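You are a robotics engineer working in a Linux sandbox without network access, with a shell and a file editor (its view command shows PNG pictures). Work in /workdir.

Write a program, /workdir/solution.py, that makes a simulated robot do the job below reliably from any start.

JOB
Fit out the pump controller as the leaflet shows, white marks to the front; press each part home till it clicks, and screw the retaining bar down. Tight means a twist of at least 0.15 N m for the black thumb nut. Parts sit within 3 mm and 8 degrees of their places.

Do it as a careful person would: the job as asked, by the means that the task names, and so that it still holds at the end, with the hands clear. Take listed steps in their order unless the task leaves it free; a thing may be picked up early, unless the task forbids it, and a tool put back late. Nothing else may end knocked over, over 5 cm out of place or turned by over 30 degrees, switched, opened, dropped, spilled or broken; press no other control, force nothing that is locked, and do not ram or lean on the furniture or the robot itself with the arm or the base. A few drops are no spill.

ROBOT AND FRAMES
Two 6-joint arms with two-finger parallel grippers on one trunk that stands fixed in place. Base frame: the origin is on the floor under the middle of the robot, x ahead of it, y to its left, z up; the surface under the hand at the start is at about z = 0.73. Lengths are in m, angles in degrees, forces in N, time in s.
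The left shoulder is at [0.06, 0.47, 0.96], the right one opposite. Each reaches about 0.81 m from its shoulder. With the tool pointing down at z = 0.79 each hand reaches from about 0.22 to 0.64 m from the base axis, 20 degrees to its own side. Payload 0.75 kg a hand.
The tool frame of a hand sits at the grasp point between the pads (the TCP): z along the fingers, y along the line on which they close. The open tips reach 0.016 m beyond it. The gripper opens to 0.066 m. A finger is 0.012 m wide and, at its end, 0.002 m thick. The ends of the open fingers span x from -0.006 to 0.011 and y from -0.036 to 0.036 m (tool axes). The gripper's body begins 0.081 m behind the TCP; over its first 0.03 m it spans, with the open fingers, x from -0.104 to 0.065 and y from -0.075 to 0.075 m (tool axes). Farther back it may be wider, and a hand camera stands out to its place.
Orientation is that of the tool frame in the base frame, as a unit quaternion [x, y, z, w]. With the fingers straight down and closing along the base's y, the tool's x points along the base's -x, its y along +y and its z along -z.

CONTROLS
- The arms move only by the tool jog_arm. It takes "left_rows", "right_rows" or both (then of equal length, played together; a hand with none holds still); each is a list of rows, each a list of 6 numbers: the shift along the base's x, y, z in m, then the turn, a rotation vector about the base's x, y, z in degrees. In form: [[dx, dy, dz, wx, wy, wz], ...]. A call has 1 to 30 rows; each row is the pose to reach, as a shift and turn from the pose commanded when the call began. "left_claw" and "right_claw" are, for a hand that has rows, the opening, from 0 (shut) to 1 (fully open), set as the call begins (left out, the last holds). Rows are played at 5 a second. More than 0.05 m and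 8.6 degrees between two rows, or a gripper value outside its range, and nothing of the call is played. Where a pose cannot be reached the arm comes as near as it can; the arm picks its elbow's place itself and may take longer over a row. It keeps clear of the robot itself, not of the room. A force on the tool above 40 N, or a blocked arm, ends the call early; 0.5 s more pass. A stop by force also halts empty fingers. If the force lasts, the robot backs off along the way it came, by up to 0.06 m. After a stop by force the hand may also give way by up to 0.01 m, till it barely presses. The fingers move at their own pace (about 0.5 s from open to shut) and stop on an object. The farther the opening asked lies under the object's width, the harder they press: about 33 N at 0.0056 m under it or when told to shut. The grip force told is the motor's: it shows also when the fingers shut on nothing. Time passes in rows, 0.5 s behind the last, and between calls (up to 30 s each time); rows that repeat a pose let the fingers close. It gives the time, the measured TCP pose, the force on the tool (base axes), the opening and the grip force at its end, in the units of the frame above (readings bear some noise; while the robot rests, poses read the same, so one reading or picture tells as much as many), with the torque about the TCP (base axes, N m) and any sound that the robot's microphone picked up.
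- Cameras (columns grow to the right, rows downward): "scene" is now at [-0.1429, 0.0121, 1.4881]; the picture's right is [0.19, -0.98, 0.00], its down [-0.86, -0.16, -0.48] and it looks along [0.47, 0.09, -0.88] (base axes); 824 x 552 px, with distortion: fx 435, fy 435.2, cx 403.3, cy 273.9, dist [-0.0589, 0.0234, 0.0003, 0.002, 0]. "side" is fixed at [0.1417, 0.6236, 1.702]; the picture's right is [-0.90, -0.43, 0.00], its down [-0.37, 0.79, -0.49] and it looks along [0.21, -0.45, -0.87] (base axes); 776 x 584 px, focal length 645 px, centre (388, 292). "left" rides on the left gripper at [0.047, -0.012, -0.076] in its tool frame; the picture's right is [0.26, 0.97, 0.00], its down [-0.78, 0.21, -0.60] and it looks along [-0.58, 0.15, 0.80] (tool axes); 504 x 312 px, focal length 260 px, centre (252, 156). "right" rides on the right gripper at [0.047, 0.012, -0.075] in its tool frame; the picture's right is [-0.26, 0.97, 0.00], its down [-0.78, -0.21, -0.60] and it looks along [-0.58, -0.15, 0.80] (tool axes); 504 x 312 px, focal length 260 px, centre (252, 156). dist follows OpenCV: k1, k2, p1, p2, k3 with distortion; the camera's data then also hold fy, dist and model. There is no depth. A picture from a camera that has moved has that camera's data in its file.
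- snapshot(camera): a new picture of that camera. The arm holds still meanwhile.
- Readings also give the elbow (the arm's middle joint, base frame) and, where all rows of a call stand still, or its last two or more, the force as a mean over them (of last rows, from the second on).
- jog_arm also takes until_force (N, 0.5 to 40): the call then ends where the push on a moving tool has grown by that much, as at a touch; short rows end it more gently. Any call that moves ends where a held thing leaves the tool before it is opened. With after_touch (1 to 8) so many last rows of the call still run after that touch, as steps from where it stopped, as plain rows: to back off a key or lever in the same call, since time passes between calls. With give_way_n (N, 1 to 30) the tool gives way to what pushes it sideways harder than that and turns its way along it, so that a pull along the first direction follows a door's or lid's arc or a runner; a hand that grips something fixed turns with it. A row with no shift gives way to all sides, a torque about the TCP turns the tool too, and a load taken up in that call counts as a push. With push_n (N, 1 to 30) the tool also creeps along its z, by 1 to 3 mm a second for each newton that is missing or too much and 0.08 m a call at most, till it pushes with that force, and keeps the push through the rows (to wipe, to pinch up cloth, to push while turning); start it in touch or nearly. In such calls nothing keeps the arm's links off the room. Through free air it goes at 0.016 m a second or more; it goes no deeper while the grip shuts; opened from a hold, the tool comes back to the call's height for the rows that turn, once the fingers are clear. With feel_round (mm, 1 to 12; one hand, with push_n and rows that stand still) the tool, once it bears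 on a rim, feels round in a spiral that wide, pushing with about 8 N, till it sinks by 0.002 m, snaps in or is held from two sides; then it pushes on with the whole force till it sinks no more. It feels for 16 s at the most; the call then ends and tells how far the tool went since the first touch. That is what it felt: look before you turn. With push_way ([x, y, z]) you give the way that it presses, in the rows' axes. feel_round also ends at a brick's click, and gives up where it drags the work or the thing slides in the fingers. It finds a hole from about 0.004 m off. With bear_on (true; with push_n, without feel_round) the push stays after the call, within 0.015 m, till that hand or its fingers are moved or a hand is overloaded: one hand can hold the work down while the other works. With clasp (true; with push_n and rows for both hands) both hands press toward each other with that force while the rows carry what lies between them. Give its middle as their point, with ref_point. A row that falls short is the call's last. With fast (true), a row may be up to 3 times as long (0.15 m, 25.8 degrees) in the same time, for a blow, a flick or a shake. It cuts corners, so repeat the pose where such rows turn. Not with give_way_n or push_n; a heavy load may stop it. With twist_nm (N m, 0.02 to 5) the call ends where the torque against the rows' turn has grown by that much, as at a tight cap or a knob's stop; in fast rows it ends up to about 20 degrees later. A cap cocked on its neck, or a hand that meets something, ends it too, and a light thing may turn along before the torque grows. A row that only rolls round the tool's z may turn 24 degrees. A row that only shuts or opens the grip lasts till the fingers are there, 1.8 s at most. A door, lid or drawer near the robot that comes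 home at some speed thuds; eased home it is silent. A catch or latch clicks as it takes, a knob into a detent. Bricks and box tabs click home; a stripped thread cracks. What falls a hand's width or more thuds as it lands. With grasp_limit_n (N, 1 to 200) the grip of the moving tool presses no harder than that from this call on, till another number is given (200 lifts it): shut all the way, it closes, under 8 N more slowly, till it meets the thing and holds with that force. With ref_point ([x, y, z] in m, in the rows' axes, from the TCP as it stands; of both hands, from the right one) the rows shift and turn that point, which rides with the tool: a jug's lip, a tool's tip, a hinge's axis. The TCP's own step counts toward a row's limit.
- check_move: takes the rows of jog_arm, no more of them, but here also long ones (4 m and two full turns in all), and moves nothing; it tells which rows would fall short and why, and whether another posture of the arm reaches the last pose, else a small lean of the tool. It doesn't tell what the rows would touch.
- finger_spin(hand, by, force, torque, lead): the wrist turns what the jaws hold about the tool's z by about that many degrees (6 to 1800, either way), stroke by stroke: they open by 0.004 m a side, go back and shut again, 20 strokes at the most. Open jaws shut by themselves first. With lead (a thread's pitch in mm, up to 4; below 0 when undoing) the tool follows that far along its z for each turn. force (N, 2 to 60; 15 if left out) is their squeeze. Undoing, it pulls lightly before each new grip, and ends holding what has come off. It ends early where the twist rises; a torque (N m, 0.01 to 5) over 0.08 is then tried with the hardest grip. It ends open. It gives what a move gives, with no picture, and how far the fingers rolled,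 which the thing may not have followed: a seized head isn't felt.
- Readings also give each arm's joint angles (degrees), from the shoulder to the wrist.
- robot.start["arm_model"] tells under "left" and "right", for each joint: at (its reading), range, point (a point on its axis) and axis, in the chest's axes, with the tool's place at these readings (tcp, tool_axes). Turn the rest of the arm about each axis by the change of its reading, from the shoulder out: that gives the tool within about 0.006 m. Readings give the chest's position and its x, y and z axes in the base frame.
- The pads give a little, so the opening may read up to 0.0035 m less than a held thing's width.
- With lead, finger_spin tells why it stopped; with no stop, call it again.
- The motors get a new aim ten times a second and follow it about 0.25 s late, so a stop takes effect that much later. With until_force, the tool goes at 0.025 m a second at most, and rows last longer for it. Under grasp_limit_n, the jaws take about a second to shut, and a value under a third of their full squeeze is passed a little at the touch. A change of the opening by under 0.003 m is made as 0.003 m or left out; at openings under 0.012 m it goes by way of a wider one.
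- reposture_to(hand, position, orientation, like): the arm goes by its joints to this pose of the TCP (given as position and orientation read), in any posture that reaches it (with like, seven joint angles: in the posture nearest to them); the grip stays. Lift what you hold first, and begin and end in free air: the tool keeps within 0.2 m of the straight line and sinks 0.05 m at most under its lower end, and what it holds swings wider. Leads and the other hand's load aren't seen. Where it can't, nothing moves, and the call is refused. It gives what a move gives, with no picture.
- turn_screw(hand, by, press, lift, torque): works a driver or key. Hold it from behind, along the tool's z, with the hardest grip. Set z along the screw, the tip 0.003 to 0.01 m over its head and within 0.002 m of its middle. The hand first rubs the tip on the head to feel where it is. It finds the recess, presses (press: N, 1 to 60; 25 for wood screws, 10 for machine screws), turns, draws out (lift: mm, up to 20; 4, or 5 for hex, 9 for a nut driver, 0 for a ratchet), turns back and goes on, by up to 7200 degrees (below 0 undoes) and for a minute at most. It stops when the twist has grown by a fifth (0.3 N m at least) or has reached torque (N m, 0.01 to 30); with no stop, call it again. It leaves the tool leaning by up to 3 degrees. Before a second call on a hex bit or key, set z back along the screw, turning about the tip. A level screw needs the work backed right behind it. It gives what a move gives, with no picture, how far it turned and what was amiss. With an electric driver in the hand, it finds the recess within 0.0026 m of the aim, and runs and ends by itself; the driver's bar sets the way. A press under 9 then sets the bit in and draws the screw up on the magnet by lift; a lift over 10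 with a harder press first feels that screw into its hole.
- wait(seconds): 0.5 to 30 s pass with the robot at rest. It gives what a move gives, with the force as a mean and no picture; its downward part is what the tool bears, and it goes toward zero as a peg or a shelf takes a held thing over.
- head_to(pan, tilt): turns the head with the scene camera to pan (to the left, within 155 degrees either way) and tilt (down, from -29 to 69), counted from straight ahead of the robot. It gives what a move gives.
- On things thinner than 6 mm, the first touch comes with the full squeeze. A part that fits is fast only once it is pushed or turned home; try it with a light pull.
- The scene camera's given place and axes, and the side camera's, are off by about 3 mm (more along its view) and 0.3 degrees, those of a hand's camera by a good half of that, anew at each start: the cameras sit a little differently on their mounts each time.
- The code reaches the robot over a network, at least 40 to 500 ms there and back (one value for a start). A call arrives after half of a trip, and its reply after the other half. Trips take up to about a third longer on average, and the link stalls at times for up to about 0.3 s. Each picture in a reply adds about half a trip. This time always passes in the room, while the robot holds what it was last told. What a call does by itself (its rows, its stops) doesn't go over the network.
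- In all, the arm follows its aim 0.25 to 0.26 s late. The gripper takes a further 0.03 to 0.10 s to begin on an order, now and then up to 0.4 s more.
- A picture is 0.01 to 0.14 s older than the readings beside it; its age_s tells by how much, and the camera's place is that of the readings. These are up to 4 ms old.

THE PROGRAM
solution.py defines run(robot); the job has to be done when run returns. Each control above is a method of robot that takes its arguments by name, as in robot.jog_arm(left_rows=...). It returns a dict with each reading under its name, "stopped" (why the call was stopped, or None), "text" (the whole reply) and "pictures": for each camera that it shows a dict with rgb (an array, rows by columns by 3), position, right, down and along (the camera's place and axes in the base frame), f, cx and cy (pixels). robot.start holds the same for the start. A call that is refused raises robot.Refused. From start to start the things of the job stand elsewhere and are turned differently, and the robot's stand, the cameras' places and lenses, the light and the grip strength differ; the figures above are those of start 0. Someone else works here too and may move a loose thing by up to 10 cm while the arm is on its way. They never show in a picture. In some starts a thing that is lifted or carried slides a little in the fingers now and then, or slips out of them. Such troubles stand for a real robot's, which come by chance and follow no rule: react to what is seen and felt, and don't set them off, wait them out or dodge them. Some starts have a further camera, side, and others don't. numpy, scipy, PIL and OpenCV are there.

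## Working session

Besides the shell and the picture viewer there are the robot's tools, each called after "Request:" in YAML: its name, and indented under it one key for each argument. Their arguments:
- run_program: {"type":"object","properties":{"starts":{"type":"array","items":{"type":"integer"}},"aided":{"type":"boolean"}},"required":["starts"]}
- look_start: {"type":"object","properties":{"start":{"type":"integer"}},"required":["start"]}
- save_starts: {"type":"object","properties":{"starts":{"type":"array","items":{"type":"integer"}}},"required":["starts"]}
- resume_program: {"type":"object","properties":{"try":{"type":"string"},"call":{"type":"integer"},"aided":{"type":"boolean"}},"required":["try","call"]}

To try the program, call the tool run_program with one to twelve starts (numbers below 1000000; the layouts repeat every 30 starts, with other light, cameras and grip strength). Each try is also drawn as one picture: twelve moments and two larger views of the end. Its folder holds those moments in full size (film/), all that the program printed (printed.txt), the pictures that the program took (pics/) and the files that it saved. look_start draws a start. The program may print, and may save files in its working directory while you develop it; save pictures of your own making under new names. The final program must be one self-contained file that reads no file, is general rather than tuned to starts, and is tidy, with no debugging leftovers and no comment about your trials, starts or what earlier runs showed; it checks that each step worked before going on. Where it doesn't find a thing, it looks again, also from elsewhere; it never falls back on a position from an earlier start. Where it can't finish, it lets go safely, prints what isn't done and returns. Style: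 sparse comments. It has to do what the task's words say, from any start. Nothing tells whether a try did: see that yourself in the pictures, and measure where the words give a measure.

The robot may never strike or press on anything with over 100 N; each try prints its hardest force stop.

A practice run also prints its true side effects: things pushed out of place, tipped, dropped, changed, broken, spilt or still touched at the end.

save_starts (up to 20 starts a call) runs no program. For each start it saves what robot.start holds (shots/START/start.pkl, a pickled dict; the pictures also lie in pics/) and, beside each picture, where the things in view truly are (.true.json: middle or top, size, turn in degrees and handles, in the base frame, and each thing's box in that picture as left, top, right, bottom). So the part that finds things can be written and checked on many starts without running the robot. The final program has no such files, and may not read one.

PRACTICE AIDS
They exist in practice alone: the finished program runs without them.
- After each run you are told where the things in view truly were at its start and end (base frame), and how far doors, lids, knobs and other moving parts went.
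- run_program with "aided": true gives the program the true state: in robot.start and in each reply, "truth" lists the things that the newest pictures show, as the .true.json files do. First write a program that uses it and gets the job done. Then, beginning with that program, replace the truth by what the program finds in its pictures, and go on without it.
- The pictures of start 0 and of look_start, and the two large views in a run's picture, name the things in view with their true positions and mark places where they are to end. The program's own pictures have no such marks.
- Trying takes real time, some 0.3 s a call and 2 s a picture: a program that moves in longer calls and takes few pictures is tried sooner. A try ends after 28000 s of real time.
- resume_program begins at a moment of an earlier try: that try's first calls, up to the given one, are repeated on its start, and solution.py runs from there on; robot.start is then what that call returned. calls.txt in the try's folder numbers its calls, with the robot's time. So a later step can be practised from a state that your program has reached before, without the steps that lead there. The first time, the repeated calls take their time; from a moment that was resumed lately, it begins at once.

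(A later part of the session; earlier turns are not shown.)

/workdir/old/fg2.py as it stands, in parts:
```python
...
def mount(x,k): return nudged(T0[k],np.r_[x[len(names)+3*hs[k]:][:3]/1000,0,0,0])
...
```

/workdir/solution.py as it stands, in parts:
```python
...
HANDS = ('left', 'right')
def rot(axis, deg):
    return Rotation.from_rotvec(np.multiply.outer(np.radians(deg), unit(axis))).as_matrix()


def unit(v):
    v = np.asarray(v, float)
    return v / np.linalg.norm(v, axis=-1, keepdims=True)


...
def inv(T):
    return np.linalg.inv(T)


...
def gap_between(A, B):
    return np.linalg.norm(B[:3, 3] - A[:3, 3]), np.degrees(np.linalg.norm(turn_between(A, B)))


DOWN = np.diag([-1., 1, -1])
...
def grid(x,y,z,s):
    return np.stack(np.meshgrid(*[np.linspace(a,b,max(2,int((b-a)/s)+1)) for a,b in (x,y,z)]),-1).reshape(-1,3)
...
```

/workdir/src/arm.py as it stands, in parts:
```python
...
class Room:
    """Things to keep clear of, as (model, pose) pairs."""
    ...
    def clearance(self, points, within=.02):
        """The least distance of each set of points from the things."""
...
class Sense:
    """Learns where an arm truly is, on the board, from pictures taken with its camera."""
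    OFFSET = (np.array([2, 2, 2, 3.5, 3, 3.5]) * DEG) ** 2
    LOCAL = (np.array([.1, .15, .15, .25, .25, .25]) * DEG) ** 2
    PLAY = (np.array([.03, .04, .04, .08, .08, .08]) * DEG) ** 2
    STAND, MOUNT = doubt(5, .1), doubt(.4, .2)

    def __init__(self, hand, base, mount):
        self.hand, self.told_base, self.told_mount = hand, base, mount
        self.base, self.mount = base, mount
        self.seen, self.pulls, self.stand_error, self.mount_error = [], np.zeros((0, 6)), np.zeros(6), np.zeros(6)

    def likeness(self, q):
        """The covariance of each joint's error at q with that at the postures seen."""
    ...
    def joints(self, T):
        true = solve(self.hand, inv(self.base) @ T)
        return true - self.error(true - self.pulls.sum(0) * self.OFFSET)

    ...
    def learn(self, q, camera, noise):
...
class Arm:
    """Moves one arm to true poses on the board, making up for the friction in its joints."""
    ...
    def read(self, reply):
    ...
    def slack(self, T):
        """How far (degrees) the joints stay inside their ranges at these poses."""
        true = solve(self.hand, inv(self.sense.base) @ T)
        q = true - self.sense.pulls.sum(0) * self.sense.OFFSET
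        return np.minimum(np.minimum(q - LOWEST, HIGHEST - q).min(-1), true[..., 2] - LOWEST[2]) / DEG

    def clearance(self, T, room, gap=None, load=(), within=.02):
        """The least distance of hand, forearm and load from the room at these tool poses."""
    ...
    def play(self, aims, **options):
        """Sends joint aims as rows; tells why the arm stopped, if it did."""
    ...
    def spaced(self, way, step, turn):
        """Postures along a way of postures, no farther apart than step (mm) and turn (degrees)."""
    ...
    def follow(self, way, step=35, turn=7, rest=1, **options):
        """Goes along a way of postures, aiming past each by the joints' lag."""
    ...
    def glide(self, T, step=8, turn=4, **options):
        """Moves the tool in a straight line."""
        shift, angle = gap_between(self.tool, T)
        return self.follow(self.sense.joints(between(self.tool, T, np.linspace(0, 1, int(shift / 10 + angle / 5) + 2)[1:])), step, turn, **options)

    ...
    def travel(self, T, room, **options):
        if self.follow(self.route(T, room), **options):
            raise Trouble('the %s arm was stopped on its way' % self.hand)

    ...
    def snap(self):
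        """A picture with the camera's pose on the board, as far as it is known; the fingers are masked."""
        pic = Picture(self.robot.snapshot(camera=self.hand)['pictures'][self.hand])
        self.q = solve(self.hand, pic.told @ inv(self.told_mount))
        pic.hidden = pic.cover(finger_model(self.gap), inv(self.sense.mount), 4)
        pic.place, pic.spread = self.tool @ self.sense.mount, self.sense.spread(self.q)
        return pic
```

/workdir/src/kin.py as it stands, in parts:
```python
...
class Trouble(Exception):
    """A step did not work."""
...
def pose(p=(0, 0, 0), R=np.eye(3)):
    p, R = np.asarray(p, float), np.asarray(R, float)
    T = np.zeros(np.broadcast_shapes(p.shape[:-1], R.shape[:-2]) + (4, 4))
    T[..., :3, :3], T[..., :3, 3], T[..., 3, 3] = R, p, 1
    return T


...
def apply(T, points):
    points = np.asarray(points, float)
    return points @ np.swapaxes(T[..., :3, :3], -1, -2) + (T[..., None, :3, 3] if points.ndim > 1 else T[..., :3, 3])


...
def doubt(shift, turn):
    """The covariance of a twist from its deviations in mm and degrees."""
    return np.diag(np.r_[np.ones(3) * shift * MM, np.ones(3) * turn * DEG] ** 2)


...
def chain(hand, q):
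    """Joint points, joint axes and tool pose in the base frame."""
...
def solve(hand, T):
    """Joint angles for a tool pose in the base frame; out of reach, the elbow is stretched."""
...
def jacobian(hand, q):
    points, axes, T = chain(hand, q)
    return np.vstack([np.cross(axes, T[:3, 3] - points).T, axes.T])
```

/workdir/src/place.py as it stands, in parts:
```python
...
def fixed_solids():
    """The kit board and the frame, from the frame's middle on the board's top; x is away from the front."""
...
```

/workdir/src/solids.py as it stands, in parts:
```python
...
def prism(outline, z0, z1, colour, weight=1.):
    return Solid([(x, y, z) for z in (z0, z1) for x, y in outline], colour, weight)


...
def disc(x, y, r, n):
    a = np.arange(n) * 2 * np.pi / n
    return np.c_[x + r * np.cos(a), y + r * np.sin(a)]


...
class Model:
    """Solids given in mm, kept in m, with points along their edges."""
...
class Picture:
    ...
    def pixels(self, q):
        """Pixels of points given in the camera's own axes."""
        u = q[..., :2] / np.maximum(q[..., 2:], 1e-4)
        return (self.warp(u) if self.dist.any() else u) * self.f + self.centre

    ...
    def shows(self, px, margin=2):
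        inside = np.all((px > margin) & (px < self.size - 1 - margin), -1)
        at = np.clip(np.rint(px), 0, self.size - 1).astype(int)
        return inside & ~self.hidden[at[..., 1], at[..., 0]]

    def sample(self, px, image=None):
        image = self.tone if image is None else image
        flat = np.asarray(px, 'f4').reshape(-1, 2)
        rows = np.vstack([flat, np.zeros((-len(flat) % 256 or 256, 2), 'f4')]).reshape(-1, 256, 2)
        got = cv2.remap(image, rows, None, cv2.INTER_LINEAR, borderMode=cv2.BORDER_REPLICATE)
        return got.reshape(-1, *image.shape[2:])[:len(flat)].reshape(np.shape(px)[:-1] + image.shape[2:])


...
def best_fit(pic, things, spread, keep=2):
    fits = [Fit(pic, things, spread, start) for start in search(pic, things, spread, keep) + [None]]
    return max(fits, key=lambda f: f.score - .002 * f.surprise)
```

```bash
cd /workdir && cat > src/find.py <<'E'


FIXED = Model(fixed_solids())
TABLE_Z = .73


def find_frame(pic):
    """The frame's pose in the base frame and how well it fits, from a picture of the scene camera."""
    x, y = np.meshgrid(np.arange(.1, .9, .004), np.arange(-.7, .7, .004), indexing='ij')
    px = pic.pixels(apply(inv(pic.told), np.stack([x, y, x * 0 + TABLE_Z + .034], -1)))
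    r, g, b = np.moveaxis(pic.sample(px, pic.rgb).astype('f4'), -1, 0)
    green = ((g > 1.25 * r + 4) & (g > 1.12 * b + 4) & pic.shows(px)).astype('f4')
    u, v = np.meshgrid(*[np.arange(-.2, .201, .004)] * 2, indexing='ij')
    guesses = []
    for yaw in range(-45, 46, 5):
        out = (np.abs(np.stack([u, v], -1) @ rot(Z, yaw)[:2, :2]) - [.075, .165]).max(-1)
        match = cv2.filter2D(green, -1, (1. * (out < .02) - 2 * (out < .02) * (out > 0)).astype('f4'), borderType=cv2.BORDER_CONSTANT)
        guesses.append((match.max(), yaw, x.flat[match.argmax()], y.flat[match.argmax()]))
    fits = [best_fit(pic, [(FIXED, inv(pic.told) @ pose([x, y, TABLE_Z + .01], rot(Z, yaw)))], doubt([15, 15, 5], [.3, .3, 3]))
            for _, yaw, x, y in sorted(guesses)[-2:]]
    fit = max(fits, key=lambda f: f.score)
    T = pic.told @ fit.pose
    return pose(T[:3, 3], rot(Z, np.arctan2(T[1, 0], T[0, 0]) / DEG)), fit.score
E
echo "kin solids place arm find" > src/ORDER
cat > t.py <<'E'
from devlib import *
import json,glob
for s in range(30):
    d=pickle.load(open(f'shots/{s}/start.pkl','rb')); p=Picture(d['pictures']['scene']); t=time.time()
    T,sc=find_frame(p); tr=[x for x in json.load(open(glob.glob(f'shots/{s}/pics/*scene*.true.json')[0]))['things'] if x['name']=='controller frame'][0]
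    print(s,round(sc,2),((T[:3,3]-[*tr['centre'][:2],.74])*1000).round(1),round(np.arctan2(T[1,0],T[0,0])/DEG,2),round(time.time()-t,1))
E
python t.py
```

```text
0 0.55 [1.6 0.6 0.9] 0.03 0.8
1 0.61 [1.5 1.  1.4] 0.0 0.7
2 0.58 [-1.7  0.6 -0.9] 0.29 0.8
3 0.55 [-0.1 -1.6 -4.5] -0.15 0.7
4 0.59 [ 2.2  1.7 -3.2] -0.0 0.7
5 0.54 [-4.4 -0.2  4.9] -0.28 0.7
6 0.51 [-4.2  5.5  3.6] -0.15 0.7
7 0.57 [-2.5  0.3 -1.1] 0.23 0.8
8 0.57 [-1.7 -1.4  0.5] 0.17 0.6
9 0.58 [-1.5 -1.8  0.5] -0.02 0.7
10 0.64 [-3.2  0.2 -4.8] -0.05 0.6
11 0.62 [5. 5. 1.] -0.0 0.7
12 0.55 [-0.2 -4.1  4.7] 0.1 0.6
13 0.57 [ 0.1 -3.8 -0.7] 0.27 0.8
14 0.57 [ 1.4 -0.5 -0.1] 0.09 0.6
15 0.58 [ 2.  -0.  -1.5] -0.56 0.6
16 0.58 [ 1.3 -0.9 -2.2] 0.02 0.6
17 0.53 [ 0.7 -5.1 -3.3] 0.06 0.6
18 0.56 [-2.4 -1.2 -3.9] -0.0 0.6
19 0.55 [ 1.2 -4.1 -3.3] 0.02 0.6
20 0.57 [-0.7 -4.5 -0.8] -0.26 0.6
21 0.2 [ 28.9 -14.    1.2] -27.51 0.7
22 0.55 [-0.5  1.  -2. ] 0.05 0.6
23 0.58 [ 0.3 -2.3 -5.7] -0.2 0.6
24 0.55 [ 2.2  1.6 -4.5] -0.03 0.6
25 0.57 [-1.6 -0.2 -2.8] 0.27 0.7
26 0.56 [0.8 0.  0.4] -0.06 0.7
27 0.59 [-5.3 -4.8  0.2] -0.29 0.8
28 0.55 [ 5.  -1.2 -0.7] -0.02 0.7
29 0.57 [ 3.7 -1.1 -0.2] 0.06 0.7
```

```bash
cd /workdir && sed -i 's/STAND, MOUNT = doubt(5, .1), doubt(.4, .2)/STAND, MOUNT = doubt(4, [.1, .1, .3]), doubt(.4, .2)/' src/arm.py && cat > src/base.py <<'E'


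PARK = {'left': pose([.27, .44, 1.08], DOWN), 'right': pose([.25, -.56, 1.08], DOWN)}
BODY = Model([box(-300, 180, -700, 700, 600, 835, BLACK, 0)] + [prism(disc(60, y, 95, 8), 835, 985, BLACK, 0) for y in (-470, 470)]
             + [box(-300, 180, -700, 700, 600, 601, BLACK)])
AROUND = Model([box(210, 450, 0, 460, -10, 260, WHITE), box(205, 450, -310, 0, -10, 125, WHITE, 0),
                box(215, 450, -700, -310, -10, 50, WHITE, 0), box(-600, 600, 600, 700, -10, 900, WHITE, 0)])
LEANS = np.unique((lambda az, lean, roll: rot(Z, az) @ rot(Y, lean) @ rot(Z, roll - az) @ DOWN)(
    *grid(np.arange(0, 360, 30), [0, 15, 30, 45], np.arange(0, 360, 22.5))).round(9), axis=0)


class Bench:
    """The two arms and what is known of the things on the board."""

    def __init__(self, robot):
        self.robot, self.base = robot, pose()
        self.arms = {hand: Arm(robot, hand) for hand in HANDS}

    def room(self):
        return Room([(FIXED, pose()), (AROUND, pose()), (BODY, self.base)] + self.extra)

    def set_up(self):
        unknown = Room([(Model([box(180, 900, -700, 700, 700, 900, BLACK), box(580, 900, -700, 700, 700, 1000, BLACK, 0)]), pose()), (BODY, pose())])
        for hand, arm in self.arms.items():
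            arm.travel(PARK[hand], unknown, **{hand + '_claw': 1})
        for pan, tilt in (self.robot.start['head pan, tilt'], (0, 52), (25, 55), (-25, 55)):
            self.robot.head_to(pan=pan, tilt=tilt)
            frame, score = find_frame(self.overview())
            if score > .4:
                break
        else:
            raise Trouble('the controller frame was not found')
        self.base = inv(frame)
        for hand, arm in self.arms.items():
            arm.sense = Sense(hand, self.base, arm.sense.mount)

    def overview(self):
        return Picture(self.robot.snapshot(camera='scene')['pictures']['scene'])

    def park(self, arm):
        arm.travel(self.base @ PARK[arm.hand], self.room())

    def look(self, arm):
        """A picture from the hand, placed on the board by the fixed things that it shows."""
        pic = arm.snap()
        fit = best_fit(pic, [(FIXED, inv(pic.place))], pic.spread)
        pic.placed = fit.score > .42 and fit.length > 250 and fit.surprise < 25
        if pic.placed:
            arm.sense.learn(arm.q, inv(fit.measured), fit.noise)
            pic.place, pic.spread = inv(fit.pose), inv(inv(pic.spread) + fit.knowledge)
        pic.fit = fit
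        return pic

    def view(self, arm, point, distance, wish=lambda T: 0, margin=.012):
        """Goes to where the hand's camera sees a point between the finger tips."""
        T = pose(point - distance * LEANS[..., 2], LEANS)
        T = T[arm.slack(T) > 3]
        cost = np.abs(arm.sense.joints(T) - arm.q).max(1) / DEG * .3 + wish(T)
        room = self.room()
        for some in np.array_split(T[np.argsort(cost)], len(T) // 20 + 1):
            for goal in some[arm.clearance(some, room, load=arm.load, within=margin + MM) > margin] if len(some) else ():
                return arm.travel(goal, room)
        raise Trouble('the %s hand cannot look there' % arm.hand)
E
echo "kin solids place arm find base" > src/ORDER
cat > build.py <<'E'
import sys
mods=open('/workdir/src/ORDER').read().split()
s=''.join(open(f'/workdir/src/{m}.py').read() for m in mods)
for f in sys.argv[1:]: s+='\n\n'+open(f).read()
compile(s,'solution.py','exec')
open('/workdir/solution.py','w').write(s)
print(len(s.splitlines()),'lines')
E
mkdir -p x && cat > x/collect.py <<'E'
import pickle, time, traceback
class Spy:
    def __init__(s, r): s.r=r; s.start=r.start; s.Refused=r.Refused; s.calls=[]; s.lastpic=None
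    def __getattr__(s, n):
        def f(**k):
            a=getattr(s.r,n)(**k)
            if n=='snapshot': s.lastpic=dict(a['pictures'][k['camera']],cam=k['camera'])
            s.calls.append((n,k,{x:v for x,v in a.items() if x not in('pictures','truth')}))
            return a
        return f
def run(robot):
    spy=Spy(robot); b=Bench(spy); out=[]
    b.extra=[(Model([box(-30,80,205,412,0,108,BLACK),box(-116,-94,205,415,0,22,BLACK)]),pose())]
    def keep(p,tag,arm=None): out.append(dict(spy.lastpic,tag=tag,place=getattr(p,'place',None),spread=getattr(p,'spread',None),mount=arm and arm.sense.mount,gap=arm and arm.gap))
    truth=robot.start['truth']; truth=truth['things'] if isinstance(truth,dict) else truth
    F=[t for t in truth if t['name']=='controller frame'][0]['centre']; o=np.array([F[0],F[1],.74])
    loose=[(t['name'],np.array(t['centre'])-o,t) for t in truth if any(w in t['name'] for w in('terminal','relay','supply','nut'))]
    for n,c,t in loose:
        r=max(t['size'])*600; b.extra.append((Model([box(-r,r,-r,r,0,(t['foot_top_z'][1]-.74)*1000,BLACK)]),pose([c[0],c[1],0])))
    try:
        b.set_up(); keep(None,'scene')
        def az(a,lean=0): return lambda T: -80*(T[:,:3,:3]@arm.sense.mount[:3,2]*.5+T[:,:3,2]*.5)@unit([np.cos(a*DEG)*.7,np.sin(a*DEG)*.7,-1])*3
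        arm=b.arms['right']
        for pt,d,a in (((0,-.1,.03),.14,0),((0,-.12,.03),.09,80)):
            b.view(arm,np.array(pt),d,az(a),.025); p=b.look(arm); keep(p,'cal',arm); print('cal',round(p.fit.score,2),round(p.fit.surprise,1))
        for n,c,t in sorted(loose,key=lambda l:-l[1][1]):
            if 'nut' in n and any(o['tag']==n for o in out): continue
            for a in ((0,) if 'nut' in n else (110,30,-50,-130)):
                try: b.view(arm,c,.075 if 'supply' in n else .045,az(a),.008)
                except Trouble as e: print(e); continue
                robot.wait(seconds=.5); p=b.look(arm); keep(p,n,arm); out[-1]['truth']=t; out[-1]['c']=c
        for pt in ((0,-.1,.1),(.03,-.1,.1),(.03,-.08,.1),(.03,-.08,.08),(.025,-.083,.08),(.025,-.081,.082)):
            T=pose(pt,DOWN if arm.slack(pose(pt,DOWN))>2 else rot(Y,-40)@DOWN)
            if pt[0]==0: arm.travel(T,b.room())
            else: arm.glide(T)
            e=[np.round(gap_between(arm.tool,T),2)]
            for k in range(3): arm.follow([arm.sense.joints(T)],step=8,turn=3); e.append(np.round(gap_between(arm.tool,T),2))
            print(*e,(arm.lag/DEG).round(2).tolist())
        b.park(arm)
        if CARDS_TOO:
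            arm=b.arms['left']
            for pt,d,a in (((0,.1,.06),.16,0),((0,.15,.06),.14,-80)):
                b.view(arm,np.array(pt),d,az(a),.025); p=b.look(arm); keep(p,'cal',arm); print('cal',round(p.fit.score,2),round(p.fit.surprise,1))
            for pt,d,aa in (((.02,.219,.08),.08,(-90,0,90,170)),((.02,.311,.09),.07,(130,40,-40,-130)),((.02,.399,.07),.09,(-90,-20)),((-.105,.23,.02),.07,(-60,60)),((-.105,.39,.02),.07,(0,)),((.038,.156,.125),.05,(-60,30)),((-.045,.1,.09),.05,(170,)),((.045,.06,.09),.07,(0,))):
                for a in aa:
                    try: b.view(arm,np.array(pt),d,az(a),.008)
                    except Trouble as e: print(e); continue
                    robot.wait(seconds=.5); p=b.look(arm); keep(p,str(pt),arm)
    except Exception: traceback.print_exc()
    pickle.dump(out,open('pics.pkl','wb')); pickle.dump(spy.calls,open('calls.pkl','wb'))
    print([(i,c[2]['stopped']) for i,c in enumerate(spy.calls) if c[2]['stopped']])
CARDS_TOO=True
E
python build.py x/collect.py
```

```text
838 lines
```

Request:
run_program:
  starts: [0,9]
  aided: true

```text
start 0: the program ran to its end; ended at 260 s after 152 calls; force stops 0; side effects: none; picture: runs/006_start0/film.png
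truly, at the start (base frame, m): retaining bar middle [0.287, 0.41, 0.756], turned -90.0 degrees; red plug-in card middle [0.417, 0.364, 0.793], turned -90.0 degrees; yellow plug-in card middle [0.417, 0.499, 0.793], turned -90.0 degrees; blue plug-in card middle [0.417, 0.411, 0.793], turned 90.0 degrees; black plug-in card middle [0.417, 0.319, 0.793], turned -90.0 degrees; orange plug-in card middle [0.417, 0.454, 0.793], turned -90.0 degrees; supply module middle [0.32, -0.301, 0.76], turned -42.0 degrees; amber relay middle [0.338, -0.108, 0.75], turned 18.0 degrees; amber relay middle [0.241, -0.135, 0.75], turned -10.0 degrees; green terminal plug middle [0.292, -0.118, 0.748], turned 179.0 degrees; grey terminal plug middle [0.305, -0.164, 0.748], turned 92.0 degrees; black thumb nut middle [0.254, -0.039, 0.747], turned 102.0 degrees; black thumb nut middle [0.263, 0.069, 0.747], turned 46.0 degrees; controller frame middle [0.392, 0.1, 0.807], turned -90.0 degrees; controller kit board middle [0.362, 0.1, 0.745], turned -90.0 degrees; controller leaflet middle [0.707, 0.328, 0.863], turned -90.0 degrees
truly, at the end (base frame, m): retaining bar middle [0.287, 0.41, 0.756], turned -90.0 degrees; red plug-in card middle [0.417, 0.364, 0.793], turned -90.0 degrees; yellow plug-in card middle [0.417, 0.499, 0.793], turned -90.0 degrees; blue plug-in card middle [0.417, 0.411, 0.793], turned 90.0 degrees; black plug-in card middle [0.417, 0.319, 0.793], turned -90.0 degrees; orange plug-in card middle [0.417, 0.454, 0.793], turned -90.0 degrees; supply module middle [0.32, -0.301, 0.76], turned -42.0 degrees; amber relay middle [0.338, -0.108, 0.75], turned 18.0 degrees; amber relay middle [0.241, -0.135, 0.75], turned -10.0 degrees; green terminal plug middle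 [0.292, -0.118, 0.748], turned 179.0 degrees; grey terminal plug middle [0.305, -0.164, 0.748], turned 92.0 degrees; black thumb nut middle [0.254, -0.039, 0.747], turned 102.0 degrees; black thumb nut middle [0.263, 0.069, 0.747], turned 46.0 degrees; controller frame middle [0.392, 0.1, 0.807], turned -90.0 degrees; controller kit board middle [0.362, 0.1, 0.745], turned -90.0 degrees; controller leaflet middle [0.707, 0.328, 0.863], turned -90.0 degrees
cal 0.64 3.7
cal 0.68 0.6
[7.43 1.74] [7.53 1.08] [4.88 1.82] [2.15 0.27] [[-0.1, -0.35, -1.5, -0.15, -1.03, -0.36], [0.24, 1.36, 0.02, -0.18, 1.13, 0.28]]
[8.09 1.56] [2.28 0.35] [5.37 1.47] [8.74 1.33] [[-0.0, -0.43, -1.44, 0.04, -0.03, -0.36], [0.24, 1.2, -0.34, 0.18, 1.05, 0.27]]
[4.09 0.87] [6.59 1.  ] [3.47 0.56] [2.89 0.66] [[-0.08, -0.88, -1.42, -0.0, 0.34, -0.01], [0.28, 1.13, -0.32, -0.04, 0.73, 0.58]]
[5.16 0.52] [4.78 0.52] [3.38 0.32] [1.9  0.38] [[-0.09, -0.83, -1.32, 0.12, 0.45, 0.1], [0.28, 1.13, -0.45, 0.09, 0.85, 0.51]]
[2.62 0.4 ] [2.01 0.26] [2.63 0.37] [2.7  0.33] [[0.02, -0.7, -1.5, -0.32, 0.43, 0.1], [0.24, 1.26, -0.48, 0.09, 1.07, 0.72]]
[5.35 0.54] [5.14 0.91] [1.09 0.41] [3.04 0.29] [[-0.08, -0.54, -1.5, -0.03, 0.48, -0.39], [0.22, 1.5, -0.48, 0.37, 1.43, 0.46]]
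cal 0.7 3.9
cal 0.68 2.9
[]

start 9: the program ran to its end; ended at 309 s after 153 calls; force stops 0; side effects: none; picture: runs/006_start9/film.png
truly, at the start (base frame, m): retaining bar middle [0.287, 0.31, 0.756], turned -90.0 degrees; red plug-in card middle [0.417, 0.264, 0.793], turned -90.0 degrees; yellow plug-in card middle [0.417, 0.399, 0.793], turned -90.0 degrees; blue plug-in card middle [0.417, 0.311, 0.793], turned 90.0 degrees; black plug-in card middle [0.417, 0.219, 0.793], turned -90.0 degrees; orange plug-in card middle [0.417, 0.354, 0.793], turned -90.0 degrees; supply module middle [0.551, -0.354, 0.755], turned 0.0 degrees; amber relay middle [0.418, -0.231, 0.75], turned 46.0 degrees; amber relay middle [0.45, -0.342, 0.75], turned 163.0 degrees; green terminal plug middle [0.259, -0.165, 0.748], turned -62.0 degrees; grey terminal plug middle [0.278, -0.094, 0.748], turned 84.0 degrees; black thumb nut middle [0.243, -0.056, 0.747], turned 83.0 degrees; black thumb nut middle [0.275, -0.227, 0.747], turned -179.0 degrees; controller frame middle [0.392, 0.0, 0.807], turned -90.0 degrees; controller kit board middle [0.362, 0.0, 0.745], turned -90.0 degrees; controller leaflet middle [0.707, 0.228, 0.863], turned -90.0 degrees
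truly, at the end (base frame, m): retaining bar middle [0.287, 0.31, 0.756], turned -90.0 degrees; red plug-in card middle [0.417, 0.264, 0.793], turned -90.0 degrees; yellow plug-in card middle [0.417, 0.399, 0.793], turned -90.0 degrees; blue plug-in card middle [0.417, 0.311, 0.793], turned 90.0 degrees; black plug-in card middle [0.417, 0.219, 0.793], turned -90.0 degrees; orange plug-in card middle [0.417, 0.354, 0.793], turned -90.0 degrees; supply module middle [0.551, -0.354, 0.755], turned 0.0 degrees; amber relay middle [0.418, -0.231, 0.75], turned 46.0 degrees; amber relay middle [0.45, -0.342, 0.75], turned 163.0 degrees; green terminal plug middle [0.259, -0.165, 0.748], turned -62.0 degrees; grey terminal plug middle [0.278, -0.093, 0.748], turned 84.0 degrees; black thumb nut middle [0.243, -0.056, 0.747], turned 83.0 degrees; black thumb nut middle [0.275, -0.227, 0.747], turned -179.0 degrees; controller frame middle [0.392, 0.0, 0.807], turned -90.0 degrees; controller kit board middle [0.362, 0.0, 0.745], turned -90.0 degrees; controller leaflet middle [0.707, 0.228, 0.863], turned -90.0 degrees
cal 0.63 4.8
cal 0.67 1.7
[5.   0.86] [9.33 1.63] [5.91 0.93] [2.08 1.59] [[-0.33, -0.69, -1.32, -0.34, 0.22, -0.49], [0.18, 0.63, -0.5, 0.2, 0.93, 0.19]]
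[3.24 0.6 ] [1.3  0.19] [0.74 0.07] [0.8  0.09] [[-0.01, -0.69, -1.5, -0.27, 0.37, 0.12], [0.28, 0.82, -0.5, -0.19, 0.97, 0.47]]
[2.87 0.74] [2.83 0.48] [3.06 0.2 ] [3.13 0.45] [[-0.01, -0.62, -1.5, -0.2, 0.39, 0.06], [0.96, 0.89, -0.5, 0.01, 1.18, -0.01]]
[5.83 1.03] [5.77 0.77] [5.62 0.55] [5.47 0.74] [[-0.01, -0.62, -1.43, 0.04, 0.49, -0.84], [1.5, 1.5, -0.5, 0.33, 0.98, -0.06]]
[5.89 1.76] [6.   1.02] [6.09 0.94] [6.09 0.98] [[-0.01, -0.28, -1.5, -0.08, 0.5, -1.42], [1.5, 1.5, -0.5, 0.24, 1.33, -0.37]]
[8.35 0.35] [7.87 0.73] [7.55 0.5 ] [7.71 0.92] [[-0.01, -0.23, -1.5, 0.06, 0.5, -1.04], [1.5, 1.49, -0.5, 0.36, 1.11, 0.0]]
cal 0.58 1.6
cal 0.62 3.0
[]
```

```bash
cd /workdir && cat > t.py <<'E'
from devlib import *
from scipy.optimize import least_squares
for run,s in (('006_start0',0),('006_start9',9)):
    C=pickle.load(open(f'runs/{run}/calls.pkl','rb'))
    class R: start=pickle.load(open(f'shots/{s}/start.pkl','rb'))
    for h in HANDS:
        a=Arm(R,h); A=chain(h,a.q)[2]; L=[]
        for n,k,r in C:
            if n=='jog_arm' and h+'_rows' in k:
                row=np.array(k[h+'_rows'][-1]); A=pose(A[:3,3]+row[:3],Rotation.from_rotvec(row[3:]*DEG).as_matrix()@A[:3,:3])
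            elif n!='wait': continue
            if n=='wait' and (not L or L[-1][4]!=id_last): continue
            a.read(r); id_last=len(L); L.append((A,a.q,-jacobian(h,a.q).T@np.r_[a.force,a.torque],n,id_last))
        def lag(x): return np.array([solve(h,pose(A[:3,3]+x[:3],A[:3,:3]@Rotation.from_rotvec(x[3:6]).as_matrix()))-q for A,q,*_ in L])
        tau=np.array([l[2] for l in L])
        f=least_squares(lambda x:((lag(x)*x[6:12]+x[12:]-tau)/[.2,.2,.2,.05,.05,.02]).ravel(),np.r_[np.zeros(6),[60,100,100,20,20,10],np.zeros(6)],loss='soft_l1')
        x=f.x; print(run,h,'offset',x[:3]*1000,x[3:6]/DEG,'K',x[6:12].round(1),'bias',x[12:],'res',(lag(x)*x[6:12]+x[12:]-tau).std(0))
        if h=='right':
            l=lag(x)/DEG; l0=lag(x*0)/DEG
            for i in range(len(L)):
                if i>len(L)-20 or i<14: print(L[i][3][:4],'dq',((L[i][1]-L[i-1][1])/DEG).round(2),'lag',l[i].round(2),'lag0',l0[i].round(2),'tau',tau[i].round(2))
E
python t.py
```

```text
006_start0 left offset [-4.022 -2.569 10.693] [ 0.617 -0.577  0.905] K [  4.2   6.5 124.1   4.3  25.    1.6] bias [ 0.013  0.205  0.52  -0.057 -0.448  0.001] res [0.515 0.747 1.583 0.236 1.11  0.026]
006_start0 right offset [0.601 3.091 7.071] [-1.264 -0.634 -1.673] K [ 22.1  52.1  94.9   2.9 -77.5  -1.3] bias [-0.027  0.034  1.112 -0.078 -0.924 -0.043] res [0.802 0.785 1.374 0.22  1.264 0.039]
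jog_ dq [-2.31 -0.31  1.25  4.58 -1.94  2.51] lag [ 0.2  -0.74  0.53  0.33 -0.4  -1.67] lag0 [ 0.73 -0.72  1.86 -1.09 -1.75  0.36] tau [-0.07  0.06  1.76  0.02  1.06  0.  ]
jog_ dq [ 89.2   66.35 -49.05 -14.79 -25.1   68.55] lag [-0.16  0.54 -1.7   0.03 -0.03 -1.42] lag0 [-0.04  1.2  -1.54 -0.59  0.52  0.75] tau [ 0.45 -0.43 -1.93 -0.13 -1.6  -0.01]
jog_ dq [-23.44   4.13   9.24  42.19  -5.61 -43.63] lag [ 0.21  0.82 -1.4   0.52  0.25 -1.69] lag0 [ 0.37  1.38 -1.38 -0.74  0.27  0.38] tau [ 0.09  1.07  0.88 -0.11  0.08  0.06]
jog_ dq [ 37.62  11.1  -13.4  -48.75  -0.17  56.41] lag [-0.22  1.16 -2.4  -0.22  0.69 -1.86] lag0 [-0.09  2.26 -3.11 -0.51  1.77  0.17] tau [-0.88  1.4   0.83 -0.16  0.05 -0.  ]
jog_ dq [-45.66 -15.04  44.46  73.76  -8.63 -68.92] lag [-0.05  0.99 -1.51  0.16  0.38 -1.89] lag0 [-0.04  1.94 -2.1  -1.28  0.46  0.31] tau [ 0.22  1.32  1.39 -0.42  0.06  0.03]
jog_ dq [ 20.86 -11.87   5.67 -52.09 -25.88  33.4 ] lag [ 0.31  0.48 -0.21  0.01 -0.78 -1.87] lag0 [ 0.59  1.42 -0.3  -1.98 -0.61  1.78] tau [-0.04  1.28  0.63 -0.09 -0.04 -0.05]
jog_ dq [ 18.17  32.82 -48.75 -38.57  63.69 -59.59] lag [ 0.19  0.79 -2.54 -0.13  0.83 -2.  ] lag0 [ 0.54  0.66 -0.31 -1.2  -0.98  1.08] tau [ 1.44 -0.24 -2.14 -0.21 -2.11  0.02]
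jog_ dq [-22.03   2.13 -12.23  41.47   6.    39.42] lag [ 0.13  0.37 -1.34  0.38 -0.25 -1.65] lag0 [ 0.41  0.96 -0.95 -0.79 -0.64 -0.03] tau [-0.32  0.07 -1.65  0.01 -1.88 -0.01]
jog_ dq [  0.96 -33.81  58.99  12.81 -56.33 -61.04] lag [ 0.27  0.77 -0.38  0.16 -0.63 -1.73] lag0 [ 0.68  1.    0.89 -1.06 -2.96  0.94] tau [ 0.14  1.49  1.25 -0.05  0.13  0.03]
jog_ dq [  7.44  -5.93  10.47 -16.01 -17.69  41.2 ] lag [ 0.45  1.   -0.6  -0.22 -0.86 -0.97] lag0 [ 1.03  1.75  0.04 -3.77 -2.04  4.46] tau [-0.13  1.45  1.12  0.03  0.17  0.05]
jog_ dq [  8.88  28.57 -47.18 -18.24  60.98  61.79] lag [ 0.26  0.65 -1.73 -0.27 -0.1  -1.08] lag0 [ 0.38  1.87 -2.08 -0.75  0.42  0.96] tau [ 0.79 -0.56 -2.35 -0.12 -1.8  -0.02]
jog_ dq [-14.27   1.48  -2.82  22.26   2.61 -19.09] lag [ 0.12  0.5  -1.41  0.45  0.06 -1.59] lag0 [ 0.31  1.57 -1.71 -0.4   0.34  0.16] tau [ 0.01 -0.4  -2.65  0.22 -1.93 -0.02]
jog_ dq [-13.25 -14.    37.49  34.84 -22.54 -16.81] lag [-0.19  0.71 -0.79  0.41 -0.14 -2.18] lag0 [-0.11  1.94 -1.45 -0.7   0.13 -0.38] tau [ 0.05  0.78  0.54 -0.2  -0.22 -0.04]
jog_ dq [ 20.07 -19.74  20.23 -25.38 -40.73   7.9 ] lag [-0.12  0.56 -0.24  1.03 -0.58 -3.03] lag0 [ 0.2   1.66 -0.35 -0.98 -0.7   0.63] tau [ 0.02  0.98  0.86 -0.    0.09  0.04]
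jog_ dq [ 0.14 -0.03 -0.12  0.1  -1.54 -0.01] lag [ 0.2  -1.31 -0.97 -0.4  -0.69 -1.5 ] lag0 [ 0.23 -0.47 -1.41 -0.02  0.4   0.22] tau [-0.27 -2.3  -1.28 -0.45 -0.09  0.02]
jog_ dq [ 0.   -0.09  1.35 -0.08  1.44 -0.09] lag [ 0.18 -1.31 -0.75 -0.21 -0.03 -1.42] lag0 [ 0.2  -0.42 -1.23  0.18  1.05  0.31] tau [-1.63 -0.74  1.89  0.25  2.07  0.05]
jog_ dq [ 0.83  3.65 -7.86  2.07  2.79 -2.8 ] lag [ 0.31  0.47 -1.71 -0.29  0.33 -1.55] lag0 [ 0.32  1.41 -2.33  0.07  1.47  0.15] tau [ 1.27  0.14 -1.74 -0.27 -1.58 -0.02]
jog_ dq [ 0.11  0.52 -0.53 -0.02  0.77  0.39] lag [ 0.26  0.09 -1.17 -0.43 -0.14 -1.29] lag0 [ 0.28  1.04 -1.8  -0.05  1.    0.39] tau [ 1.43 -0.27 -1.76 -0.24 -1.56 -0.02]
jog_ dq [ 0.02  0.02 -0.45 -0.17 -0.95  0.01] lag [-0.06 -1.63 -0.87 -0.34 -0.55 -1.25] lag0 [-0.04 -0.76 -1.4   0.02  0.58  0.46] tau [-0.45 -1.84 -0.74 -0.24  0.22  0.08]
jog_ dq [-0.   -0.16  0.05  0.28  1.14 -0.01] lag [-0.09 -1.82  0.23 -0.46 -0.54 -1.14] lag0 [-0.08 -0.93 -0.31 -0.1   0.57  0.58] tau [-1.58 -0.57  2.51  0.39  2.74  0.05]
jog_ dq [-0.03  1.71  1.19 -1.2  -2.49  2.12] lag [-0.1   0.15 -0.35 -0.53 -0.51 -1.1 ] lag0 [-0.09  1.14 -1.08 -0.06  0.65  0.49] tau [-0.52  1.7   1.07  0.21  0.07 -0.03]
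jog_ dq [-0.01  0.01  0.02 -0.3   0.02  0.07] lag [-0.07 -0.04 -1.5  -0.25 -0.15 -1.77] lag0 [-0.05  0.93 -2.2   0.19  1.02 -0.16] tau [ 0.43 -0.63 -1.72 -0.51 -1.05 -0.06]
jog_ dq [-0.01  0.04 -0.26 -0.    0.05  0.03] lag [-0.06 -0.08 -1.32 -0.24 -0.   -1.96] lag0 [-0.05  0.89 -2.02  0.2   1.17 -0.34] tau [ 0.99 -0.62 -1.94 -0.42 -1.33 -0.02]
jog_ dq [-0.   -0.11 -0.78  0.4   0.59 -0.82] lag [-0.06 -1.73 -0.64 -0.37 -0.4  -1.36] lag0 [-0.04 -0.81 -1.24  0.04  0.74  0.3 ] tau [-1.29 -1.69  0.82 -0.15  1.53 -0.02]
jog_ dq [ 0.48 -1.19  2.85 -0.48 -1.07  1.7 ] lag [ 0.13 -1.55 -0.33 -0.54 -0.48 -0.99] lag0 [ 0.14 -0.64 -0.92 -0.08  0.64  0.63] tau [-1.99 -0.92  2.34  0.3   2.44  0.03]
jog_ dq [-0.29  0.07 -0.07 -0.03 -0.07 -0.01] lag [ 0.06  0.3  -1.04 -0.68 -0.03 -0.87] lag0 [ 0.07  1.26 -1.72 -0.19  1.11  0.72] tau [ 1.44 -0.14 -2.22 -0.33 -1.89 -0.02]
jog_ dq [ 0.03  0.02 -0.03 -0.07  0.31  0.12] lag [ 0.29  0.36 -1.13 -0.72 -0.09 -0.87] lag0 [ 0.3   1.33 -1.82 -0.23  1.06  0.72] tau [ 1.75  0.4  -1.68 -0.24 -1.67 -0.06]
jog_ dq [ 0.16  0.21 -0.19  0.01  0.01  0.  ] lag [ 0.21  0.27 -0.98 -0.81 -0.72 -0.93] lag0 [ 0.22  1.23 -1.67 -0.32  0.43  0.66] tau [ 1.27  0.39 -1.27 -0.12 -1.52 -0.02]
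jog_ dq [ 0.07  0.01 -0.01 -0.04  0.08 -0.22] lag [ 0.2   0.37 -1.78 -0.14  0.27 -1.74] lag0 [ 0.21  1.34 -2.47  0.32  1.42 -0.14] tau [ 1.48  0.43 -1.22 -0.14 -1.3  -0.09]
jog_ dq [ 0.05  0.1  -0.36  0.35  0.42 -0.58] lag [-0.06  0.35 -1.42 -0.26  0.09 -1.33] lag0 [-0.05  1.32 -2.11  0.19  1.24  0.28] tau [ 1.32 -0.17 -2.18 -0.36 -1.75 -0.03]
jog_ dq [ 0.04 -0.25 -0.14 -0.52 -0.5   0.71] lag [-0.18 -1.36 -1.4  -0.37 -0.27 -1.27] lag0 [-0.16 -0.47 -1.97  0.09  0.86  0.35] tau [-1.24 -1.94  0.21 -0.38  1.11 -0.07]
jog_ dq [-0.23 -0.17  0.45  0.2   0.13  0.2 ] lag [-0.05  0.75 -1.73 -0.04  0.41 -1.99] lag0 [-0.04  1.73 -2.42  0.43  1.56 -0.39] tau [-0.34  1.06  0.96  0.3   0.43  0.  ]
jog_ dq [ -90.08  -78.9    46.05   46.61   43.28 -113.84] lag [ 0.59 -0.96  0.97  0.25 -0.44 -1.12] lag0 [ 1.1  -1.02  2.43 -1.16 -1.86  0.96] tau [-0.1   0.04  1.62  0.01  1.08 -0.03]
006_start9 left offset [ 4.627 -3.006  6.322] [ 0.868 -0.498  2.214] K [  23.1   41.8  116.6   -1.9 -104.1    4.2] bias [-0.048  0.186  2.993  0.05   0.062 -0.16 ] res [0.375 0.597 1.052 0.242 0.769 0.043]
006_start9 right offset [ 2.59  -0.042  6.257] [-0.828 -0.657 -1.273] K [ 65.2  86.8 165.9  22.5 -58.    5.5] bias [ 0.133  0.857  2.755  0.059 -0.423  0.117] res [0.376 1.646 1.661 0.191 1.295 0.045]
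jog_ dq [ 2.51 -0.73  0.96 -6.73 -0.59 -0.1 ] lag [ 0.15 -0.25 -0.17  0.24 -0.37 -1.02] lag0 [ 0.84 -0.67  1.32 -0.8  -1.23  0.84] tau [-0.18 -0.    1.88 -0.13  1.31  0.  ]
jog_ dq [ 83.23  49.02 -19.5  -15.18 -38.22  66.5 ] lag [-0.2   0.06 -1.2  -0.37 -0.16 -1.17] lag0 [ 0.24  0.87 -1.25 -0.81  0.26  0.93] tau [ 0.35 -0.49 -2.72 -0.2  -1.85 -0.01]
jog_ dq [-30.61   9.78  -0.39  55.58   4.23 -50.6 ] lag [-0.23 -0.02 -0.94  0.39  0.18 -1.56] lag0 [ 0.16  0.53 -0.87 -0.38 -0.02  0.02] tau [-0.56  0.49 -1.01  0.2  -0.81  0.04]
jog_ dq [ 38.21   0.81   5.48 -35.3  -12.47  54.99] lag [-0.3   0.2  -0.7  -0.28  0.03 -1.12] lag0 [ 0.04  1.31 -1.3  -0.42  0.54  0.54] tau [-0.15  1.44  1.24 -0.16  0.17 -0.01]
jog_ dq [-30.3    1.67  17.47  66.49  -1.19 -14.79] lag [-0.26 -0.14 -1.16 -0.39  0.   -0.35] lag0 [-0.29  1.15 -1.56 -0.21  0.73  0.15] tau [-0.63  0.66 -0.66  0.24 -0.9   0.08]
jog_ dq [ 18.93 -10.02   0.09 -48.3  -18.35 -10.7 ] lag [-0.15  0.41 -0.52  0.17 -0.2  -1.74] lag0 [ 0.29  1.42 -0.91 -0.68  0.    0.56] tau [-0.01  1.24  1.12 -0.06  0.15  0.07]
jog_ dq [  8.92  16.34 -29.62 -25.91  38.82  49.2 ] lag [-0.13 -0.32 -0.62 -0.32 -0.22 -1.2 ] lag0 [ 0.02  0.83 -1.24  0.03  0.27  0.12] tau [-0.31 -0.19 -1.66 -0.26 -1.26 -0.01]
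jog_ dq [-10.75  -3.93   5.84  20.02  -6.87   2.19] lag [-0.45 -1.37 -0.63  0.28  0.27 -1.38] lag0 [-0.39 -0.33 -0.94  0.78  0.57 -0.49] tau [ 0.08 -0.74  2.36 -0.1   1.83  0.09]
jog_ dq [-25.13  -7.76  34.95  52.85 -11.97 -50.82] lag [-0.31  0.24 -0.59 -0.11  0.25 -1.01] lag0 [-0.32  1.69 -1.   -0.05  0.8  -0.54] tau [ 0.05  0.83  0.74 -0.22 -0.34  0.04]
jog_ dq [ 14.57 -12.82  13.35  14.93 -28.17 -28.79] lag [-0.26  0.32 -0.49 -0.79 -0.09 -0.86] lag0 [-0.19  1.64 -0.79 -0.7   0.3   0.01] tau [-0.02  1.31  1.44 -0.16 -0.34  0.05]
jog_ dq [ 22.57  24.03 -48.25 -93.06  54.8   58.22] lag [-0.09  0.06 -1.08 -0.36  0.32 -1.36] lag0 [ 0.24  1.35 -1.72 -0.29  0.76  0.26] tau [ 0.05 -0.79 -2.6  -0.28 -1.3  -0.  ]
jog_ dq [-15.25   0.87  -1.96  22.06   2.49  20.48] lag [-0.22  0.2  -0.65  0.02  0.15 -1.17] lag0 [-0.13  1.37 -1.02  0.42  0.37 -0.1 ] tau [-0.23  1.49  1.08 -0.33 -0.17 -0.02]
jog_ dq [-39.89  -8.96  28.23  59.1  -32.07 -23.99] lag [-0.1  -0.98 -0.63  0.4  -0.05 -1.3 ] lag0 [-0.4   0.32 -0.73  1.05  0.83 -1.52] tau [ 0.97 -1.24  1.7  -0.34  1.24  0.07]
jog_ dq [ 18.84  -7.75  -2.14 -51.01 -17.41 -52.52] lag [-0.    0.12 -0.5  -0.13  0.02 -1.18] lag0 [ 0.53  0.92 -0.52 -1.59 -0.28  1.73] tau [0.21 1.6  1.24 0.02 0.17 0.09]
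jog_ dq [ 0.04  0.   -0.01  0.19  0.08  0.07] lag [ 0.05 -0.04 -1.35 -0.12  0.48 -1.07] lag0 [ 0.27  0.8  -1.65 -0.21  0.96  0.4 ] tau [-0.19 -0.83 -2.32 -0.01 -1.37 -0.01]
jog_ dq [ 0.01  0.01 -0.02 -0.02  0.07  0.01] lag [ 0.06 -0.03 -1.35 -0.2   0.51 -1.01] lag0 [ 0.28  0.82 -1.65 -0.28  0.99  0.47] tau [-0.27 -1.   -2.51  0.   -1.43 -0.01]
jog_ dq [ 1.36  2.89 -5.31 -0.14  2.7   2.13] lag [ 0.25  0.02 -1.44 -0.11  0.34 -1.49] lag0 [ 0.46  0.88 -1.8  -0.16  0.87 -0.03] tau [ 0.09 -0.89 -3.27  0.1  -2.2  -0.06]
jog_ dq [ 0.03  0.24 -0.32 -0.11  0.14 -0.4 ] lag [ 0.34 -0.17 -1.12  0.09 -0.41 -1.45] lag0 [ 0.56  0.69 -1.48  0.03  0.13  0.02] tau [ 0.36 -0.05 -3.51  0.06 -2.68  0.01]
jog_ dq [-0.07 -0.28  0.58  0.17 -0.71 -0.12] lag [ 0.52 -1.42 -0.74  0.14  0.08 -1.4 ] lag0 [ 0.74 -0.59 -1.06  0.07  0.6   0.06] tau [ 0.92  1.34  3.96  0.15  2.64 -0.02]
jog_ dq [-0.   -0.04  0.08  0.11  0.08  0.2 ] lag [ 0.75  0.02 -1.77  0.05  0.76 -1.52] lag0 [ 0.96  0.89 -2.13 -0.01  1.29 -0.06] tau [ 0.64 -1.04 -2.19  0.31 -1.24 -0.07]
jog_ dq [-0.22  1.19  1.2  -0.4  -2.5   0.47] lag [ 1.2   0.52 -0.81  0.2   0.04 -2.07] lag0 [ 1.41  1.44 -1.28  0.14  0.62 -0.6 ] tau [ 1.65  4.35  1.8   0.18 -0.31 -0.07]
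jog_ dq [-0.01  0.09 -0.18  0.01  0.14 -0.28] lag [ 1.65  0.82 -1.62  0.41  0.68 -2.45] lag0 [ 1.87  1.75 -2.1   0.34  1.27 -0.97] tau [ 2.29  3.24 -1.24  0.37 -1.98 -0.11]
jog_ dq [-0.12  0.36 -0.7   0.3   0.45 -0.41] lag [ 1.85  0.61 -0.91  0.45  0.28 -2.3 ] lag0 [ 2.07  1.54 -1.4   0.37  0.87 -0.83] tau [ 1.7   2.81 -0.43  0.23 -1.33 -0.06]
jog_ dq [-0.02 -0.05  0.21  0.08 -0.56  0.11] lag [ 1.88  0.69 -0.1   0.37  0.07 -1.55] lag0 [ 2.1   1.63 -0.6   0.31  0.66 -0.08] tau [2.83 8.69 6.33 0.22 1.73 0.06]
jog_ dq [ 0.19 -1.48  2.77 -0.19 -1.34  1.3 ] lag [ 1.86 -1.02 -0.81  0.23  0.45 -2.74] lag0 [ 2.08 -0.13 -1.21  0.17  1.   -1.27] tau [ 3.02  2.6   4.6   0.43  2.57 -0.26]
jog_ dq [-0.11  0.15 -0.24  0.25  0.09 -0.97] lag [ 1.97  0.91 -1.42  0.28  0.82 -2.55] lag0 [ 2.19  1.84 -1.9   0.21  1.4  -1.07] tau [ 2.32  3.83  0.24  0.35 -1.   -0.13]
jog_ dq [ 0.01  0.06 -0.15 -0.03  0.32 -0.02] lag [ 1.96  0.84 -1.32  0.12  0.8  -2.69] lag0 [ 2.19  1.77 -1.8   0.04  1.37 -1.21] tau [ 2.55  3.6  -0.01  0.32 -1.15 -0.19]
jog_ dq [-0.02  0.05 -0.1   0.07  0.11 -0.01] lag [ 1.98  0.79 -1.24 -0.    0.75 -2.9 ] lag0 [ 2.21  1.72 -1.71 -0.08  1.33 -1.42] tau [ 2.17  3.73  0.15  0.2  -1.07 -0.16]
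jog_ dq [ 0.04  0.19 -0.45 -0.36  0.47 -0.6 ] lag [ 2.09  0.72 -1.44  0.2   0.8  -2.36] lag0 [ 2.32  1.65 -1.91  0.12  1.37 -0.87] tau [ 2.19  3.14 -0.42  0.22 -1.32 -0.13]
jog_ dq [ 0.02  0.07 -0.17  0.09  0.24  0.42] lag [ 2.08  0.65 -1.28  0.41  0.59 -1.71] lag0 [ 2.29  1.58 -1.75  0.36  1.16 -0.24] tau [ 2.51  3.06 -0.88  0.6  -1.58 -0.03]
jog_ dq [-0.01  0.09 -0.09  0.1  -0.23 -0.19] lag [ 2.09  0.56 -1.19  0.4  -0.05 -1.42] lag0 [ 2.31  1.49 -1.66  0.34  0.53  0.05] tau [ 2.54  5.01  0.83  0.22 -1.13  0.02]
jog_ dq [-0.01 -0.08  0.05 -0.01  0.19  0.39] lag [ 2.1  -1.1  -1.31  0.41  0.52 -1.48] lag0 [ 2.32 -0.21 -1.72  0.36  1.07 -0.02] tau [ 2.59  0.14  0.61  0.54  0.81 -0.04]
jog_ dq [-73.54 -69.62  40.58   1.44  29.9  -75.  ] lag [ 0.45 -0.21 -0.29  0.08 -0.12 -0.95] lag0 [ 1.1  -0.63  1.13 -0.98 -0.97  0.74] tau [ 0.15 -0.06  2.04 -0.07  1.52 -0.03]
```

```bash
cd /workdir && sed -n '1,/^def run/p' x/collect.py | head -n -1 > x/spy.py && cat > x/servo.py <<'E'
def run(robot):
    spy=Spy(robot); b=Bench(spy); arm=b.arms['right']; h='right'
    T=pose([.42,-.2,.95],DOWN)
    r=spy.reposture_to(hand=h,position=[.42,-.2,.95],orientation=[0,1,0,0]); print(r['text'])
    arm.read(r); arm.aim=solve(h,T)
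    print(spy.check_move(right_rows=[[1,0,0,0,0,0]])['text'])
    def show(t): print(t,((arm.aim-arm.q)/DEG).round(2),((arm.q-q0)/DEG).round(2),arm.force,arm.torque,arm.reply['time'])
    q0=arm.aim.copy(); show('start')
    c=0
    for s in [.25]*6+[0]*2+[-.25]*12+[0]*2+[1.5,1.5,0,0,-1.5,-1.5,0,0]:
        c+=s; arm.play([q0+c*DEG]*2); show('%5.2f'%c)
    arm.play([q0+np.array([5,0,0,0,0,0])*DEG]); show('x')
    print(arm.reply['text'])
    for T in (pose([.3,-.3,.9],DOWN),pose([.55,-.2,.9],rot(Y,-40)@DOWN)):
        arm.play(arm.spaced([arm.aim,solve(h,T)],40,8)[1:]); q0=arm.aim.copy(); show('new')
        for c in (2,2,-2,-2,2,2.2,2.4,0,0): arm.play([q0+c*DEG]*2); show('%5.2f'%c)
    pickle.dump(spy.calls,open('calls.pkl','wb'))
E
python build.py x/spy.py x/servo.py
```

```text
815 lines
```

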